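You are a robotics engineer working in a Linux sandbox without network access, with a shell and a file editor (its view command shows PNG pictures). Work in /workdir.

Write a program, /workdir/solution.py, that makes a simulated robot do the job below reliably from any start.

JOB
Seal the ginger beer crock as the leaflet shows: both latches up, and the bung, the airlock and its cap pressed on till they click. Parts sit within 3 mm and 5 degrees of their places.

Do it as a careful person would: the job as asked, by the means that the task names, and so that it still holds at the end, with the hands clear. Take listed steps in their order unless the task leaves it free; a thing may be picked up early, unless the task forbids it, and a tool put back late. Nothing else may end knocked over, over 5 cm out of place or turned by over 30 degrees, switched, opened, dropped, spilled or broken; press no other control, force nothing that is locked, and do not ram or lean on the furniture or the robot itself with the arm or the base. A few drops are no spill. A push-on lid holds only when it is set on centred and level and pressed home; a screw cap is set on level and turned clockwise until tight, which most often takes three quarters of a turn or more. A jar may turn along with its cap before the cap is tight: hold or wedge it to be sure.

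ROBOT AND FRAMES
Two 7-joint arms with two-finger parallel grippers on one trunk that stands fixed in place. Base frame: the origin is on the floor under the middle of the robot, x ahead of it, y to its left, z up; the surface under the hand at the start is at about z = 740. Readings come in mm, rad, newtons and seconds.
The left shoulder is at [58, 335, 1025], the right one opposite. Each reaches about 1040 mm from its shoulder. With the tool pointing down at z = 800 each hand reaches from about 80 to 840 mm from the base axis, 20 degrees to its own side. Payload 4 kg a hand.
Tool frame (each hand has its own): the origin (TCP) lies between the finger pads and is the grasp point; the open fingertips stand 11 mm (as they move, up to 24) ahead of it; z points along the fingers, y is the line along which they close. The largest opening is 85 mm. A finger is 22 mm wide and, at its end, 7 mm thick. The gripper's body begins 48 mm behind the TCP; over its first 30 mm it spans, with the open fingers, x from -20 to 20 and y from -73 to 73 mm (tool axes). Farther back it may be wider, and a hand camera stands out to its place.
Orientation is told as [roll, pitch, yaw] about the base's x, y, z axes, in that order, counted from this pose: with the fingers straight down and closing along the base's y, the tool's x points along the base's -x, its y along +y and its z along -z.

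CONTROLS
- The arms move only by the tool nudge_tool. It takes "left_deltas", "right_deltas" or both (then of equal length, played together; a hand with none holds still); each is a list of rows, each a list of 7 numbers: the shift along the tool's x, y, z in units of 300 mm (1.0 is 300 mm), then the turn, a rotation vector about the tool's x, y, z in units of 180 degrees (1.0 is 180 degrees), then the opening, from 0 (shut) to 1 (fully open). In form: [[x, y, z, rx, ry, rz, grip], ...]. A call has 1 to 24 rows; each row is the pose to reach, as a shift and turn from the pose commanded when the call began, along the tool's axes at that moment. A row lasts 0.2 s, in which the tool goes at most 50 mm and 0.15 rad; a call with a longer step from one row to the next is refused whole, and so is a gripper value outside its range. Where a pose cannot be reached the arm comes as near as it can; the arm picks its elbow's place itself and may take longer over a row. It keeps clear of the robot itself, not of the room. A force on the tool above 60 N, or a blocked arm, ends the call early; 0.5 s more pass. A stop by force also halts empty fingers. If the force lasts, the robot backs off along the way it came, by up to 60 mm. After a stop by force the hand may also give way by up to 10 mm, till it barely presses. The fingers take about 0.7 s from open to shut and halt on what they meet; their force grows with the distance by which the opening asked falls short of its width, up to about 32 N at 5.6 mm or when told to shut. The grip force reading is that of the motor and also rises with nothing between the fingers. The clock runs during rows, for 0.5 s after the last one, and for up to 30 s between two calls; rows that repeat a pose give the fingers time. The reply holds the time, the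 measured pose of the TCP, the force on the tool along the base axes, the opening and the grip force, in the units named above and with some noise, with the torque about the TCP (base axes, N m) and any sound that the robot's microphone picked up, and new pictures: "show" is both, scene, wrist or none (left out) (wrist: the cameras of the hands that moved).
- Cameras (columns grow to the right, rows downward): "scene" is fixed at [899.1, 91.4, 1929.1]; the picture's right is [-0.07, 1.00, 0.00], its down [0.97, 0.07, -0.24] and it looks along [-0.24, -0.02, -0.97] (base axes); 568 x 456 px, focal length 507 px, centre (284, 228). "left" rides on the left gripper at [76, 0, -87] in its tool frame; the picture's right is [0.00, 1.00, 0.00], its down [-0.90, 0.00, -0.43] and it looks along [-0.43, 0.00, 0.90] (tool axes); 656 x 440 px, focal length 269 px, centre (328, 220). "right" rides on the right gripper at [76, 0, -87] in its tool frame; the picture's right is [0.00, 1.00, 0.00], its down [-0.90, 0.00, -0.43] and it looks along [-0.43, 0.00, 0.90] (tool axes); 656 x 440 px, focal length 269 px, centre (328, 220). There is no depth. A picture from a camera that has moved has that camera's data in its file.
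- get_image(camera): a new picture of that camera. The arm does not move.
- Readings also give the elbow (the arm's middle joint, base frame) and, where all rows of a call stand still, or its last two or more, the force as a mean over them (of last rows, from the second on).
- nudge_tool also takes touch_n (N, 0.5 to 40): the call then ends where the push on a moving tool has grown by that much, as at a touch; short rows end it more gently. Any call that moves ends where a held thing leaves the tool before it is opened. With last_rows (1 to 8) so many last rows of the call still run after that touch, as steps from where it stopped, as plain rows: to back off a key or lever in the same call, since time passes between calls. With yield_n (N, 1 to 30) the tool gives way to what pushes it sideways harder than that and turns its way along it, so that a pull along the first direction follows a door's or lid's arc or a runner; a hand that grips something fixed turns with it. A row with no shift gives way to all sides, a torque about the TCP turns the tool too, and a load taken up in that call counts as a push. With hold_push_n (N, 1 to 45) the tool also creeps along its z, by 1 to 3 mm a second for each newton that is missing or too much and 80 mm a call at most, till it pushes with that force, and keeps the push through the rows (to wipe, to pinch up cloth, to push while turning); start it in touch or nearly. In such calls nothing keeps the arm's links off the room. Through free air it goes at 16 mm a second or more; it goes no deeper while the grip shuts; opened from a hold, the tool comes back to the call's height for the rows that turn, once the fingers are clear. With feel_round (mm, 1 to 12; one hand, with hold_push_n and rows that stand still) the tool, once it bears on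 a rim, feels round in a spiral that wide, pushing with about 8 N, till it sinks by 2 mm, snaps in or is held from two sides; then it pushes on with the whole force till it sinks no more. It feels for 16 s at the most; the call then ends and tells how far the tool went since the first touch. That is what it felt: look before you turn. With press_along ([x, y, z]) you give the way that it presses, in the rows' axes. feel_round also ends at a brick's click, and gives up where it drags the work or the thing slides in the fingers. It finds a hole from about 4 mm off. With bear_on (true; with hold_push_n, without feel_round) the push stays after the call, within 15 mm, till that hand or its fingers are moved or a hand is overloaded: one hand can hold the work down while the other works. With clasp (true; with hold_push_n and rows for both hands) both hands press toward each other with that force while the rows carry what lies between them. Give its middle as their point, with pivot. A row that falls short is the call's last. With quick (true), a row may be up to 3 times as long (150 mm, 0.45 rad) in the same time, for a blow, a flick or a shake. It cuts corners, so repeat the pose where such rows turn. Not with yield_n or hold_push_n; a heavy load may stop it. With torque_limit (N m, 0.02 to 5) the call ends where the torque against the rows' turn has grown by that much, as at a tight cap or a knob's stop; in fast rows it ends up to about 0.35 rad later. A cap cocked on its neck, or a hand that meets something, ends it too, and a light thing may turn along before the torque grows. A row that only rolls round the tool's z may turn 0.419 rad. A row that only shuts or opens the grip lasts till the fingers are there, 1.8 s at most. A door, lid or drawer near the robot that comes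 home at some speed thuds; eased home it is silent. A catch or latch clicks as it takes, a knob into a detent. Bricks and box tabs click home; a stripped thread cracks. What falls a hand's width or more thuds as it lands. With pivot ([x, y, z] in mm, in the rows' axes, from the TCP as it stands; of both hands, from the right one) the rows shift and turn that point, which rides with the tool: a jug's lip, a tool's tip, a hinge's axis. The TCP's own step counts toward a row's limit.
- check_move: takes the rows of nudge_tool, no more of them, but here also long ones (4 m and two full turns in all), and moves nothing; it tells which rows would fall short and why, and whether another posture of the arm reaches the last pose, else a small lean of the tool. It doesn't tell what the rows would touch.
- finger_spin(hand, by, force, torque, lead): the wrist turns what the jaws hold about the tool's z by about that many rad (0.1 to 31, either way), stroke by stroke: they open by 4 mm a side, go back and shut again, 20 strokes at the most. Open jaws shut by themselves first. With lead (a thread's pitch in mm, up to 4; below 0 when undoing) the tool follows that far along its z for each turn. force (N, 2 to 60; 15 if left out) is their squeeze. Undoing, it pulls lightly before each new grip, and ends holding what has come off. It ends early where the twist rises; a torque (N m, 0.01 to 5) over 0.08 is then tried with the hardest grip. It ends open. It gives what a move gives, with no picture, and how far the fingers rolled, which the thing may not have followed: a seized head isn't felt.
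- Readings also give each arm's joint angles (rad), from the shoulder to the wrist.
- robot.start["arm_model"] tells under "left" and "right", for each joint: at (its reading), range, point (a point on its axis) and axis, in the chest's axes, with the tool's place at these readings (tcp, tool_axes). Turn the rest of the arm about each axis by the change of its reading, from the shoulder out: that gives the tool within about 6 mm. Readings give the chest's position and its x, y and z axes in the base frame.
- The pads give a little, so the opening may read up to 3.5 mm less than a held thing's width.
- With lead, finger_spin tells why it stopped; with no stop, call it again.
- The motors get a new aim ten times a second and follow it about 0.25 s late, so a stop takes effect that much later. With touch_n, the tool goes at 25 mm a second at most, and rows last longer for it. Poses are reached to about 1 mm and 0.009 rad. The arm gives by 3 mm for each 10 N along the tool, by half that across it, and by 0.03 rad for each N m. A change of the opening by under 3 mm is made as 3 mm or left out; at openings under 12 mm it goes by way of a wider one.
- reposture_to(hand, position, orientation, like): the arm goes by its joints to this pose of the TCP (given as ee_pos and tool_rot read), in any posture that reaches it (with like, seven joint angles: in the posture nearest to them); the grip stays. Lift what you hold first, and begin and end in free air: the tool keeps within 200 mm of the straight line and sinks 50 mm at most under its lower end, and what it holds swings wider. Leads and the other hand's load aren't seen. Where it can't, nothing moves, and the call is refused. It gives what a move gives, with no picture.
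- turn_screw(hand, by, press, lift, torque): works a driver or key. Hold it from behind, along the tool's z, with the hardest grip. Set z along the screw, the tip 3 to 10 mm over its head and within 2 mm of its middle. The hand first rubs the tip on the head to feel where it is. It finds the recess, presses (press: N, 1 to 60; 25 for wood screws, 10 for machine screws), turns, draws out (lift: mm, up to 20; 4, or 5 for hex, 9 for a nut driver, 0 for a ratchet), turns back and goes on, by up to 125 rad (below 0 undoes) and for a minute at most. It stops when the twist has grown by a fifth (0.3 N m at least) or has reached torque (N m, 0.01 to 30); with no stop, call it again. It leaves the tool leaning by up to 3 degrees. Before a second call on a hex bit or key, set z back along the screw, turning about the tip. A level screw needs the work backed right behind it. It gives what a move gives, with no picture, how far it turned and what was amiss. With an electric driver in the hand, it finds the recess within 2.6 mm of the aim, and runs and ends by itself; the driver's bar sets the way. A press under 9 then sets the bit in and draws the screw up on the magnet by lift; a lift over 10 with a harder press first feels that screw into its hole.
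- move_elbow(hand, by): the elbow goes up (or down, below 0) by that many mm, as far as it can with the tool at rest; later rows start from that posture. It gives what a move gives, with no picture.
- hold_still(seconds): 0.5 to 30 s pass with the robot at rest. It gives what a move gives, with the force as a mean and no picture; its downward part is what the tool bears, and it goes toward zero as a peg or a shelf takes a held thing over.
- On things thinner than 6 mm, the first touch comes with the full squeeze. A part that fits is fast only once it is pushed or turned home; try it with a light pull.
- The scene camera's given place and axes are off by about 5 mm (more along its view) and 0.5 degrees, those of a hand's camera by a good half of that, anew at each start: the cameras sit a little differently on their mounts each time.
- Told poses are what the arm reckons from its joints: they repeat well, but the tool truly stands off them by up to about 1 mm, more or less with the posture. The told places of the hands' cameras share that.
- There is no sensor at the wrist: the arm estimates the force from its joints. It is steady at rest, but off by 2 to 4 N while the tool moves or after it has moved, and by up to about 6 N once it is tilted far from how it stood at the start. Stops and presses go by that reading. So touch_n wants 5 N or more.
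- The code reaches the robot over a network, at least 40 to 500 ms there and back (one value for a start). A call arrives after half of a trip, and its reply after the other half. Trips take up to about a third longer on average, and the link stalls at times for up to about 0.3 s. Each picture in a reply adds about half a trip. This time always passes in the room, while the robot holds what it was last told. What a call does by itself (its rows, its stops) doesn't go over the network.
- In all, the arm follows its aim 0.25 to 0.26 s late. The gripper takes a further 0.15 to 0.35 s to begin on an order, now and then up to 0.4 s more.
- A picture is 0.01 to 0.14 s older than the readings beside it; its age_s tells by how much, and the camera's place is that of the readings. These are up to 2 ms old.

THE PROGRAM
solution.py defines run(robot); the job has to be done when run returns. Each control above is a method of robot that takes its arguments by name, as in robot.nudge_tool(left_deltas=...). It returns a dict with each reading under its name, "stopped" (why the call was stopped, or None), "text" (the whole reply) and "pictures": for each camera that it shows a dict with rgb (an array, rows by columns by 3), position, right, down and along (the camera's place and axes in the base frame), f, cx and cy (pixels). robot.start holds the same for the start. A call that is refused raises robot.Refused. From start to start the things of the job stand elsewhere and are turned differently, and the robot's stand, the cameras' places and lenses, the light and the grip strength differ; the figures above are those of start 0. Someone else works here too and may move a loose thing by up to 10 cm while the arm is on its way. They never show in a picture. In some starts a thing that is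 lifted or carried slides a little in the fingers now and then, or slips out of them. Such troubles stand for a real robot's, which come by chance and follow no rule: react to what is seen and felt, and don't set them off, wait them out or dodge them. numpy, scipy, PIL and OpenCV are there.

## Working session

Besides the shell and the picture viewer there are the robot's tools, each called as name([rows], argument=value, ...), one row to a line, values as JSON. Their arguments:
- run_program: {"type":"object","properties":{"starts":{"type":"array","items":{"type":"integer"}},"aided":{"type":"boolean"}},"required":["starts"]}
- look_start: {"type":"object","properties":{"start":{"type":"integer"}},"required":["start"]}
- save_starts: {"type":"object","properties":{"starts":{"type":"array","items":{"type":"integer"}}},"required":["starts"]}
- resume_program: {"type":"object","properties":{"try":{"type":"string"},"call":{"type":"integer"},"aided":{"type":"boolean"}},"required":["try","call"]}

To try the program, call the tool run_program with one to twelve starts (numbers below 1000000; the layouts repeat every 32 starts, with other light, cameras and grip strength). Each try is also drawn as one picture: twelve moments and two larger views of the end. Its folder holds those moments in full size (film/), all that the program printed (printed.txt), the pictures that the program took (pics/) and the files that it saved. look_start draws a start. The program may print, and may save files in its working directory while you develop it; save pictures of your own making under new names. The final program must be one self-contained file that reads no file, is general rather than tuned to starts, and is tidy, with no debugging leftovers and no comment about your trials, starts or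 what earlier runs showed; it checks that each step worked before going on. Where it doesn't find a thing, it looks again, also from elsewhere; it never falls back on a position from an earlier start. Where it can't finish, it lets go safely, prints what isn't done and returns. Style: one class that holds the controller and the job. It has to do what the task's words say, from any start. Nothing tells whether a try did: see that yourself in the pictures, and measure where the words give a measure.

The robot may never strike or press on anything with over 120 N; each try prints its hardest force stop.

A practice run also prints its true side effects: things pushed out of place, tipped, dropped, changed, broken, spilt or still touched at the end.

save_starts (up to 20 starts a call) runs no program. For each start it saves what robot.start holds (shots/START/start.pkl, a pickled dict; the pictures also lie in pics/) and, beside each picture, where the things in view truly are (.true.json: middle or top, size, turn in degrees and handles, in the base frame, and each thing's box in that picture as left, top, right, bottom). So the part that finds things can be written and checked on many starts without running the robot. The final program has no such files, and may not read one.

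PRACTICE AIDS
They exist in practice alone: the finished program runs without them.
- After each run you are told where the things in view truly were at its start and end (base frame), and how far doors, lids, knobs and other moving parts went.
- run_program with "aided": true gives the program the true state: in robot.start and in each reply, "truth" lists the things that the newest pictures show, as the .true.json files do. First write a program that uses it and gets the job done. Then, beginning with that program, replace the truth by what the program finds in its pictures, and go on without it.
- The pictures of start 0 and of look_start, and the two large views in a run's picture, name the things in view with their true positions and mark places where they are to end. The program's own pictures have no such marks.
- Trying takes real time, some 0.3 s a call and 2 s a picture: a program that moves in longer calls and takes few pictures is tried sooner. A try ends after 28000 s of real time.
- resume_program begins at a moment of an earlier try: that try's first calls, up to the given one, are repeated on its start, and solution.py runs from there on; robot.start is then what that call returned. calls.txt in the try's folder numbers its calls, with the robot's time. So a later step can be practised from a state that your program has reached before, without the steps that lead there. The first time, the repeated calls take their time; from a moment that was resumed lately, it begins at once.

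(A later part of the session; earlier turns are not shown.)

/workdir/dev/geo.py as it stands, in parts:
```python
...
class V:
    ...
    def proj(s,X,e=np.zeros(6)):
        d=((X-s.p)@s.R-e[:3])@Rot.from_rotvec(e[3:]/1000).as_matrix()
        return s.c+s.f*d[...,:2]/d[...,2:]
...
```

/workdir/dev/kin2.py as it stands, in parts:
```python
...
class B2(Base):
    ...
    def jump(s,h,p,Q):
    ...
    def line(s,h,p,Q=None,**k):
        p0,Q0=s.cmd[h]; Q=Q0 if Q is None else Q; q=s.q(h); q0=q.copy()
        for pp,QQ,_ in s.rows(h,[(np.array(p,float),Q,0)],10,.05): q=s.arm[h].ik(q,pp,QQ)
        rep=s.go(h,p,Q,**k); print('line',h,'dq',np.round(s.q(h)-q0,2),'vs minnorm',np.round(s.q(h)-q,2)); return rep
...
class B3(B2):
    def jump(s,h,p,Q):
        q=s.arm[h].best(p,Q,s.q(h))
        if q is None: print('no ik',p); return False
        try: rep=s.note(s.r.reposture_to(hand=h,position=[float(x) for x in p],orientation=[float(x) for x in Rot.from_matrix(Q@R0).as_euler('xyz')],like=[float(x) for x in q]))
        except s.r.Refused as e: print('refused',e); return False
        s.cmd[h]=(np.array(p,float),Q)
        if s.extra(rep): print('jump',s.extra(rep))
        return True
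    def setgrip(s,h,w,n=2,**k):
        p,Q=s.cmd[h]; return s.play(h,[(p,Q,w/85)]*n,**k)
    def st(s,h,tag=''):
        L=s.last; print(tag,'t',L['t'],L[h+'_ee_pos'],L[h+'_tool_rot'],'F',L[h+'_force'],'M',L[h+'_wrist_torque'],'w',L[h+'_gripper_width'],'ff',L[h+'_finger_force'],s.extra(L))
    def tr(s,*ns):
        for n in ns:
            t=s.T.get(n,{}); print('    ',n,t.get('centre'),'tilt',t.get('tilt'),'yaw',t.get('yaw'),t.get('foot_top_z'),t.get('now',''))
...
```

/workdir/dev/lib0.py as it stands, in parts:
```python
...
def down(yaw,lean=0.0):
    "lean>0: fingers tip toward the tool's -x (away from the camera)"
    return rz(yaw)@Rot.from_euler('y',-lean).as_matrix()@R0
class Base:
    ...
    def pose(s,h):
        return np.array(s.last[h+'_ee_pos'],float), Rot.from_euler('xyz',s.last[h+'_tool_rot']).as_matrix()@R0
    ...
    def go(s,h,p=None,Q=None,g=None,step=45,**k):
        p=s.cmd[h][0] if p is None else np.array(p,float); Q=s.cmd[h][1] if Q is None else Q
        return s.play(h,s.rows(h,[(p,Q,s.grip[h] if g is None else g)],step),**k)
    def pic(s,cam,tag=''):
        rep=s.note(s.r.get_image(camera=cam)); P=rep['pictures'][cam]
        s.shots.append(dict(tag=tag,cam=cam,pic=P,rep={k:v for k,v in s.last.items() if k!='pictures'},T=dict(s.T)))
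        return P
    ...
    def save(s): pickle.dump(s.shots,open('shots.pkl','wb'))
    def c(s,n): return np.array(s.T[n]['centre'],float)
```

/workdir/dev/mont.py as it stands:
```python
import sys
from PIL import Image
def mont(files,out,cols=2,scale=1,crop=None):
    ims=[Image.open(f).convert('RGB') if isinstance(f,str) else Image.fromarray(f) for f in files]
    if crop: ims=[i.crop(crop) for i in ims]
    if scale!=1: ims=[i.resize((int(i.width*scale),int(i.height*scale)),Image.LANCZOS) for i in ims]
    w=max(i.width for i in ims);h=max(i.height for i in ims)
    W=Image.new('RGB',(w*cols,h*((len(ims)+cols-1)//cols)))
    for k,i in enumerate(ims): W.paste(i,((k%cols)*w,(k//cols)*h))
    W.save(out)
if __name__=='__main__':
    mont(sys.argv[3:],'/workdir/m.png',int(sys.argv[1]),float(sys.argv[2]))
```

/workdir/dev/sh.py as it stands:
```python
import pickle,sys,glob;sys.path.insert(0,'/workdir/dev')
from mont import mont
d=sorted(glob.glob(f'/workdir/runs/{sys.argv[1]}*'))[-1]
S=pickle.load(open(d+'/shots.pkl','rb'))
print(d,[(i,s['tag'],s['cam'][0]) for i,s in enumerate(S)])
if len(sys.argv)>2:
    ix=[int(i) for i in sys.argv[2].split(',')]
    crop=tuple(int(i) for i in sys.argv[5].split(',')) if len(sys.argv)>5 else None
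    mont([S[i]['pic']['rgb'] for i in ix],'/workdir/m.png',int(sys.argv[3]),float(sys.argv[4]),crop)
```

```bash
cd /workdir; python3 dev/sh.py 010 1,2,3,9 2 2 150,90,510,400; cat > dev/e8.py <<'E'
def run(robot):
    np.set_printoptions(suppress=True,linewidth=200)
    s=B3(robot)
    try:
        h='right'; s.pic('scene'); C=s.c('airlock'); Q=down(0)
        s.go(h,s.cmd[h][0]+[0,0,100]); B=s.c('airlock float')
        s.jump(h,[*B[:2],1000],Q,5); 
        s.go(h,[*B[:2],860],g=40/85); s.pic(h,'float'); s.go(h,[*B[:2],795+23.7],step=10); s.setgrip(h,20); s.st(h,'grip'); s.pic(h,'floatgrip'); s.tr('airlock float')
        s.go(h,[*B[:2],1030],step=25); s.go(h,[*C[:2],1030]); s.go(h,[*C[:2],1010]); s.pic(h,'over'); s.tr('airlock float')
        s.go(h,[*C[:2],951+23.7],step=4,touch_n=6); s.st(h,'touch'); s.pic(h,'touch'); s.pic('left','side'); s.tr('airlock float')
        s.setgrip(h,34); s.st(h,'open'); s.go(h,[*C[:2],1030]); s.pic(h,'float in'); s.pic('left','side'); s.tr('airlock float')
        B=s.c('airlock cap')
        s.go(h,[*B[:2],1030]); s.go(h,[*B[:2],840],g=60/85); s.pic(h,'cap'); s.go(h,[*B[:2],772+22],step=10); s.setgrip(h,0); s.st(h,'grip'); s.pic(h,'capgrip'); s.tr('airlock cap')
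        s.go(h,[*B[:2],1030],step=25); s.go(h,[*C[:2],1030]); s.go(h,[*C[:2],995]); s.pic(h,'over'); s.tr('airlock cap')
        s.go(h,[*C[:2],955],step=4,touch_n=6); s.st(h,'touch'); s.pic(h,'touch'); s.tr('airlock cap')
        for f in(8,12,18,24,30):
            s.setgrip(h,0,6,hold_push_n=f); s.st(h,'press %d'%f); s.pic(h); s.tr('airlock cap')
            if 'heard' in s.last['text']: break
        s.cmd[h]=s.pose(h); s.setgrip(h,60); s.go(h,[*C[:2],1030]); s.pic(h,'done');s.pic('left','side'); s.tr('airlock cap','airlock float','airlock','rubber bung','stoneware crock')
    finally: s.save()
E
cat dev/lib0.py dev/kin2.py dev/e8.py > solution.py
```

```text
/workdir/runs/010_start19 [(0, '', 's'), (1, 'turned', 'r'), (2, 'over', 'r'), (3, 'side', 'l'), (4, 'touch', 'r'), (5, 'side', 'l'), (6, '', 'r'), (7, '', 'r'), (8, 'side', 'l'), (9, 'done', 'r')]
```

View /workdir/m.png

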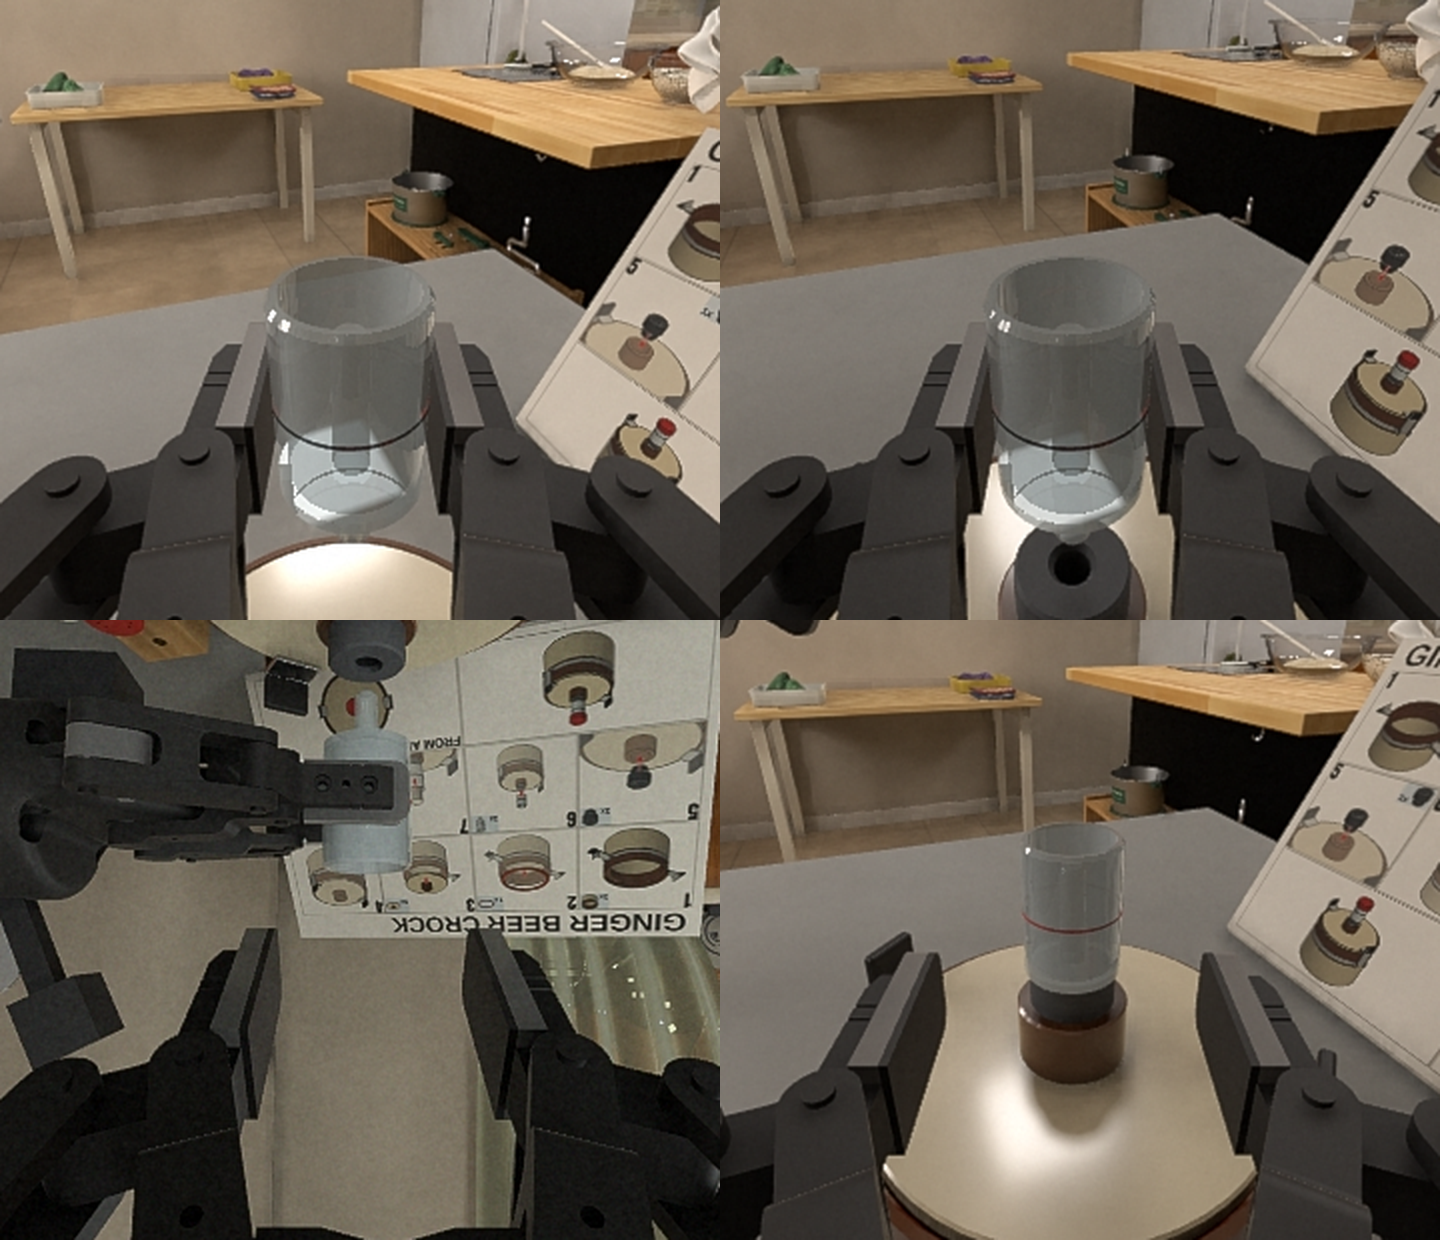

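resume_program(try="runs/010_start19", call=148, aided=true)

```text
start 19: the program ran to its end; ended at 252 s after 45 calls; force stops 0; side effects: none; picture: runs/011_start19/film.png
truly, at the start (base frame, mm): stoneware crock middle [536.0, -15.0, 799.0], turned 134.0 degrees; sealing ring middle [592.0, -474.0, 756.0], turned -90.0 degrees; crock lid middle [618.0, 286.0, 757.0], turned -51.0 degrees; airlock float middle [582.0, -228.0, 787.0], turned -93.0 degrees; rubber bung middle [532.0, -226.0, 783.0], turned -93.0 degrees; airlock middle [716.0, -119.0, 757.0], turned -68.0 degrees; airlock cap middle [627.0, -230.0, 776.0], turned -93.0 degrees; right crock latch middle [451.0, 76.0, 821.0], turned to 100.0 degrees (shut 0.0, open 100.0); left crock latch middle [622.0, -105.0, 821.0], turned to 100.0 degrees (shut 0.0, open 100.0); wooden parts block middle [607.0, -229.0, 754.0], turned -93.0 degrees
truly, at the end (base frame, mm): stoneware crock middle [537.0, -14.0, 799.0], turned 134.0 degrees; sealing ring middle [535.0, -14.0, 848.0], turned -90.0 degrees; crock lid middle [537.0, -15.0, 869.0], turned -51.0 degrees; rubber bung middle [537.0, -15.0, 886.0], turned -93.0 degrees; airlock middle [537.0, -15.0, 914.0], turned -112.0 degrees; airlock cap middle [537.0, -15.0, 946.0], turned -93.0 degrees; right crock latch middle [475.0, 50.0, 859.0], turned to -0.0 degrees (shut 0.0, open 100.0); left crock latch middle [598.0, -79.0, 859.0], turned to -0.0 degrees (shut 0.0, open 100.0); wooden parts block middle [607.0, -229.0, 754.0], turned -93.0 degrees; leaflet middle [884.0, -5.0, 873.0], turned -89.0 degrees
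truly, parts that move: right crock latch turns from 0 (shut) to 100 (open) degrees: 100 at the start, -0 to 100 on the way, -0 at the end; left crock latch turns from 0 (shut) to 100 (open) degrees: 100 at the start, -0 to 100 on the way, -0 at the end
 t 218.2 [582.0, -228.0, 818.9] [-0.002, 0.0, 0.002] F [-1.1, 1.1, 0.5] M [-0.14, -0.24, 0.17] w 22.9 ff 9.7 
     airlock float [582.0, -228.0, 787.0] tilt 0 yaw -93.0 [769.0, 806.0] 
     airlock float [537.0, -15.0, 979.0] tilt 0 yaw -93.0 [960.0, 997.0] 
touch t 225.4 [536.9, -15.4, 974.5] [-0.002, 0.0, 0.002] F [-0.6, 1.8, -0.3] M [-0.19, -0.12, 0.13] w 22.9 ff 9.9 
     airlock float [537.0, -16.0, 943.0] tilt 0 yaw -93.0 [925.0, 962.0] 
open t 227.0 [536.9, -15.6, 974.6] [-0.002, 0.0, 0.002] F [-0.6, 1.8, -0.3] M [-0.19, -0.11, 0.13] w 34.4 ff 0.0 
     airlock float [537.0, -16.0, 925.0] tilt 0 yaw -94.0 [906.0, 943.0] 
grip t 235.1 [627.2, -230.1, 793.7] [0.0, 0.002, 0.002] F [-1.9, 1.6, 0.9] M [-0.18, -0.39, 0.16] w 42.2 ff 33.8 
     airlock cap [627.0, -230.0, 777.0] tilt 0 yaw -93.0 [769.0, 784.0] 
     airlock cap [537.0, -15.0, 977.0] tilt 0 yaw -93.0 [970.0, 985.0] 
  ! stopped in row 10 (right hand): the force on the tool changed by as much as was asked; the commanded pose now lies on the row's line, as far along as the tool got [ 0.2 -0.1  9.5] stopped in row 10 (right hand): the force on the tool changed by as much as was asked
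touch t 243.1 [537.2, -15.1, 964.5] [0.0, 0.002, 0.002] F [-1.0, 1.5, 2.6] M [-0.17, -0.04, 0.24] w 42.2 ff 33.7 stopped in row 10 (right hand): the force on the tool changed by as much as was asked
     airlock cap [537.0, -15.0, 947.0] tilt 0 yaw -93.0 [940.0, 955.0] 
  ! None [ 0.3  0.2 -0.2] 
press 8 t 244.9 [537.5, -14.9, 964.3] [0.001, 0.0, 0.002] F [-2.0, 1.2, 8.3] M [-0.19, -0.02, 0.25] w 42.2 ff 33.9 
     airlock cap [538.0, -15.0, 947.0] tilt 0 yaw -93.0 [939.0, 954.0] 
  ! None [ 0.2  0.2 -0.2] 
press 12 t 246.8 [537.7, -14.7, 964.1] [0.003, -0.002, 0.003] F [-3.4, 0.5, 12.8] M [-0.19, 0.0, 0.25] w 42.2 ff 33.7 
     airlock cap [538.0, -15.0, 947.0] tilt 0 yaw -93.0 [939.0, 954.0] 
  ! None [-0.6 -0.2 -0.9] heard: snap
press 18 t 248.6 [537.1, -14.9, 963.2] [0.003, -0.002, 0.003] F [-4.3, 0.0, 17.5] M [-0.26, 0.07, 0.21] w 42.2 ff 33.8 heard: snap
     airlock cap [537.0, -15.0, 946.0] tilt 0 yaw -93.0 [938.0, 953.0] 
  ! None [-0.2  0.3 -9.8] 
     airlock cap [537.0, -15.0, 946.0] tilt 0 yaw -93.0 [938.0, 953.0] 
     airlock float [538.0, -16.0, 925.0] tilt 0 yaw -94.0 [906.0, 943.0] 
     airlock [537.0, -15.0, 914.0] tilt 0 yaw -112.0 [878.0, 950.0] 
     rubber bung [537.0, -15.0, 886.0] tilt 0 yaw -93.0 [872.0, 900.0] 
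     stoneware crock [537.0, -14.0, 799.0] tilt 0 yaw 134.0 [740.0, 858.0]
```

```bash
cd /workdir; cut -c1-200 runs/011*/printed.txt | sed -n 6,16p;  python3 dev/sh.py 011
```

```text
grip t 218.2 [582.0, -228.0, 818.9] [-0.002, 0.0, 0.002] F [-1.1, 1.1, 0.5] M [-0.14, -0.24, 0.17] w 22.9 ff 9.7 
     airlock float [582.0, -228.0, 787.0] tilt 0 yaw -93.0 [769.0, 806.0] 
     airlock float [537.0, -15.0, 979.0] tilt 0 yaw -93.0 [960.0, 997.0] 
touch t 225.4 [536.9, -15.4, 974.5] [-0.002, 0.0, 0.002] F [-0.6, 1.8, -0.3] M [-0.19, -0.12, 0.13] w 22.9 ff 9.9 
     airlock float [537.0, -16.0, 943.0] tilt 0 yaw -93.0 [925.0, 962.0] 
open t 227.0 [536.9, -15.6, 974.6] [-0.002, 0.0, 0.002] F [-0.6, 1.8, -0.3] M [-0.19, -0.11, 0.13] w 34.4 ff 0.0 
     airlock float [537.0, -16.0, 925.0] tilt 0 yaw -94.0 [906.0, 943.0] 
grip t 235.1 [627.2, -230.1, 793.7] [0.0, 0.002, 0.002] F [-1.9, 1.6, 0.9] M [-0.18, -0.39, 0.16] w 42.2 ff 33.8 
     airlock cap [627.0, -230.0, 777.0] tilt 0 yaw -93.0 [769.0, 784.0] 
     airlock cap [537.0, -15.0, 977.0] tilt 0 yaw -93.0 [970.0, 985.0] 
  ! stopped in row 10 (right hand): the force on the tool changed by as much as was asked; the commanded pose now lies on the row's line, as far along as the tool got [ 0.2 -0.1  9.5] stopped in row 1
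/workdir/runs/011_start19 [(0, '', 's'), (1, 'float', 'r'), (2, 'floatgrip', 'r'), (3, 'over', 'r'), (4, 'touch', 'r'), (5, 'side', 'l'), (6, 'float in', 'r'), (7, 'side', 'l'), (8, 'cap', 'r'), (9, 'capgrip', 'r'), (10, 'over', 'r'), (11, 'touch', 'r'), (12, '', 'r'), (13, '', 'r'), (14, '', 'r'), (15, 'done', 'r'), (16, 'side', 'l')]
```

```bash
cd /workdir; python3 dev/sh.py 011 1,2,3,6,9,10,15,5,16 3 2.0 190,90,470,340 >/dev/null
```

```text
(no output)
```

View /workdir/m.png

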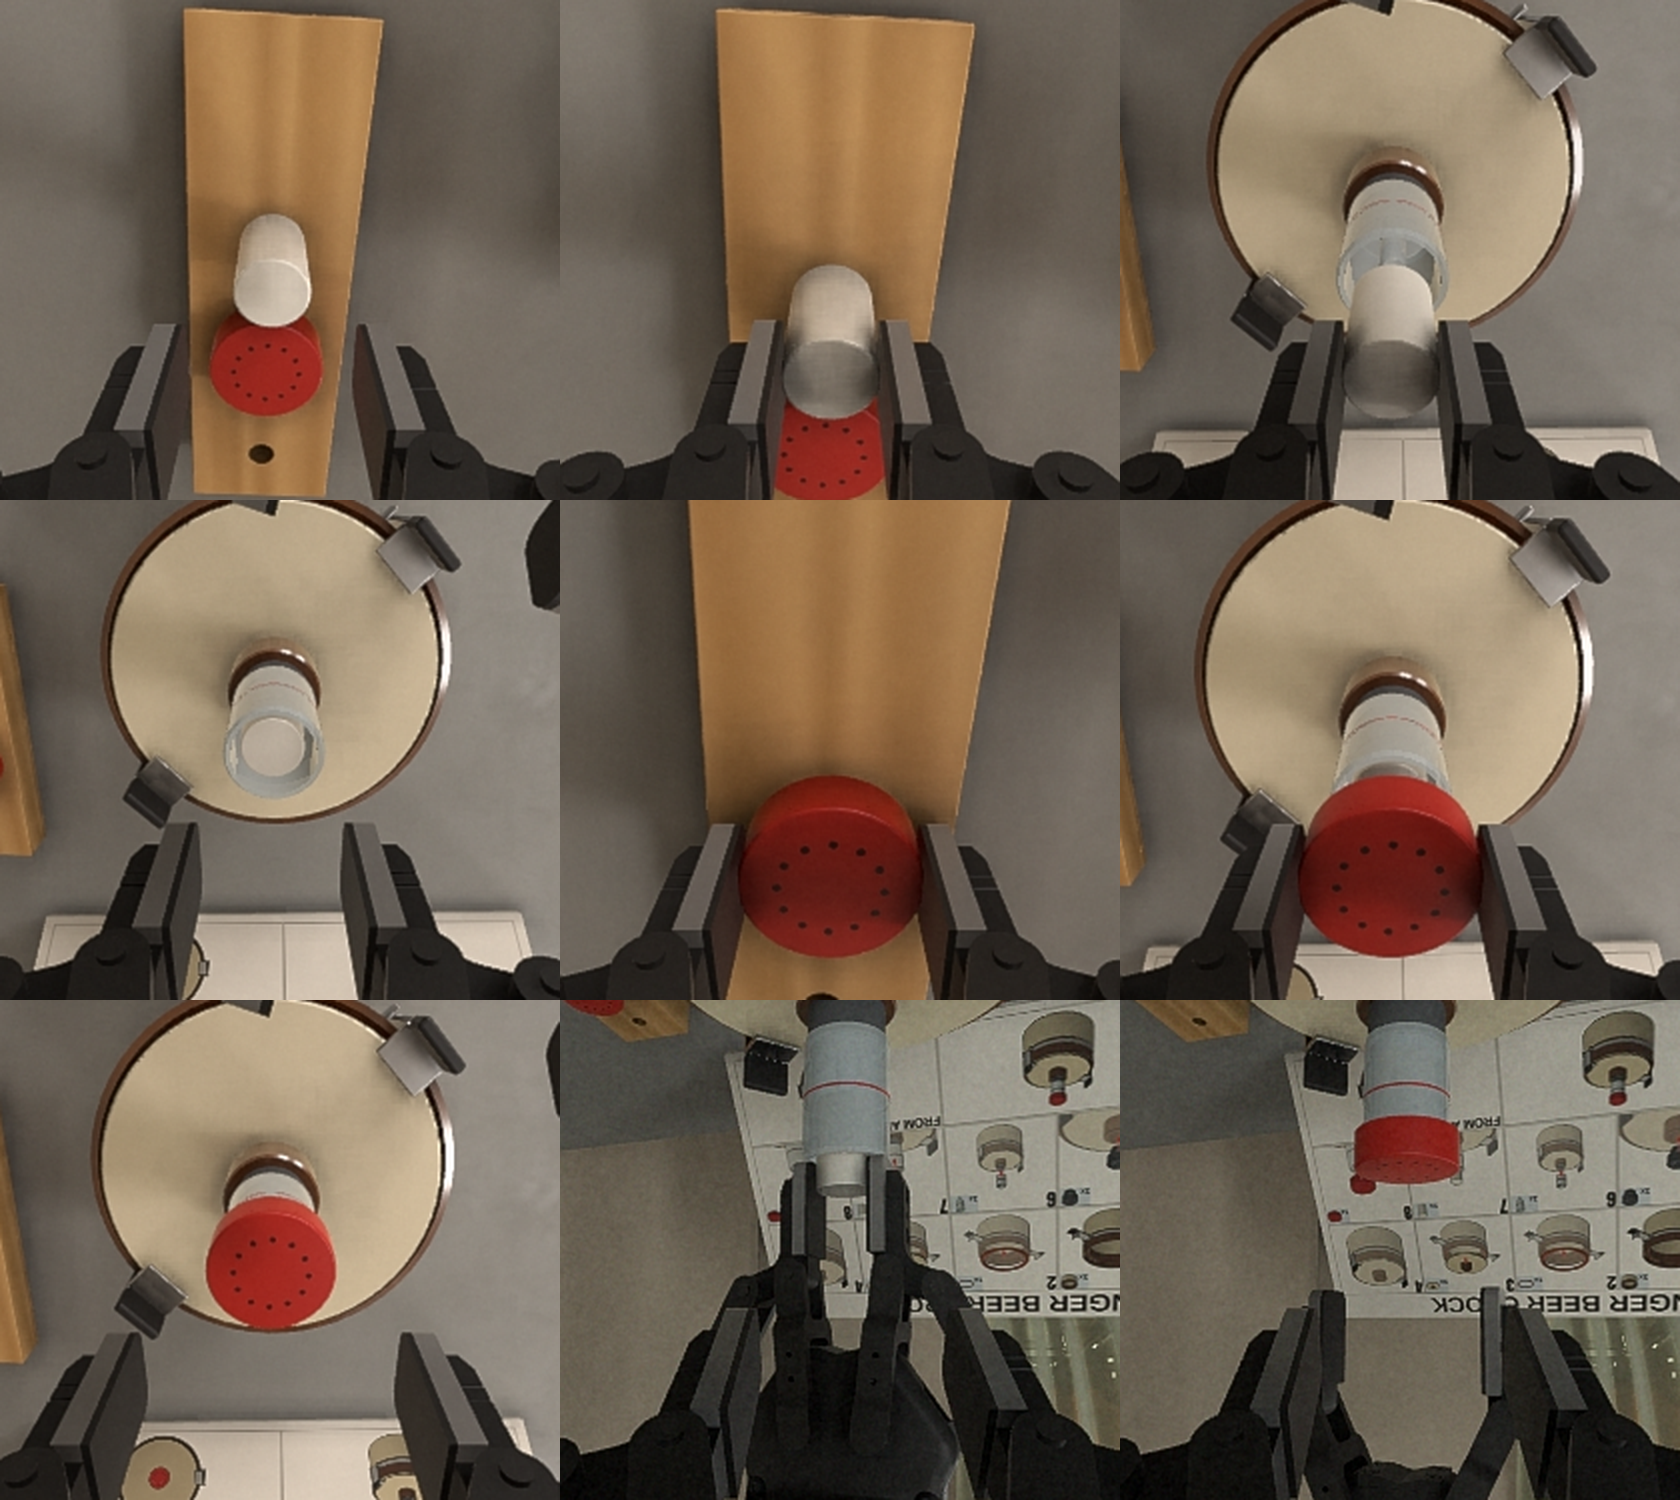

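```bash
cd /workdir; cat > t7.py <<'E'
import sys;sys.path.insert(0,'dev')
from geo import *
# leaflet: rectify on a guessed plane
S=pickle.load(open('runs/004_start6/shots.pkl','rb'))
def board(v,c,yaw,lean,front,s=1.):
    a=np.radians(yaw);r=np.array([np.cos(a),np.sin(a),0]);n=np.array([np.sin(a),-np.cos(a),0]);up=-n*np.sin(lean)+np.array([0,0,np.cos(lean)])
    o=np.array([*c,740.])+n*front;U,W=np.meshgrid(np.arange(-240,240,s),np.arange(350,-30,-s))
    uv=v.proj(o+U[...,None]*r+W[...,None]*up).astype(np.float32);im=cv2.remap(v.rgb,uv[...,0],uv[...,1],2)
    for u in(-210,0,210): cv2.line(im,(int((u+240)/s),0),(int((u+240)/s),12),(0,255,0))
    for w in(0,100,200,300): cv2.line(im,(0,int((350-w)/s)),(25,int((350-w)/s)),(0,255,0))
    return im
ims=[board(V(S[0]['pic']),(948,84),-93,np.radians(33),96),board(V(S[-1]['pic']),(948,84),-93,np.radians(33),96)]
for i,c,y in((28,(857,-61),-93),(0,(308,71),91),(4,(864,135),-100),(26,(838,61),-79)):
    ims.append(board(V(pickle.load(open(f'shots/{i}/start.pkl','rb'))['pictures']['scene']),c,y,np.radians(33),96))
mont(ims,'m.png',3,1.2)
E
python3 t7.py
```

```text
(no output)
```

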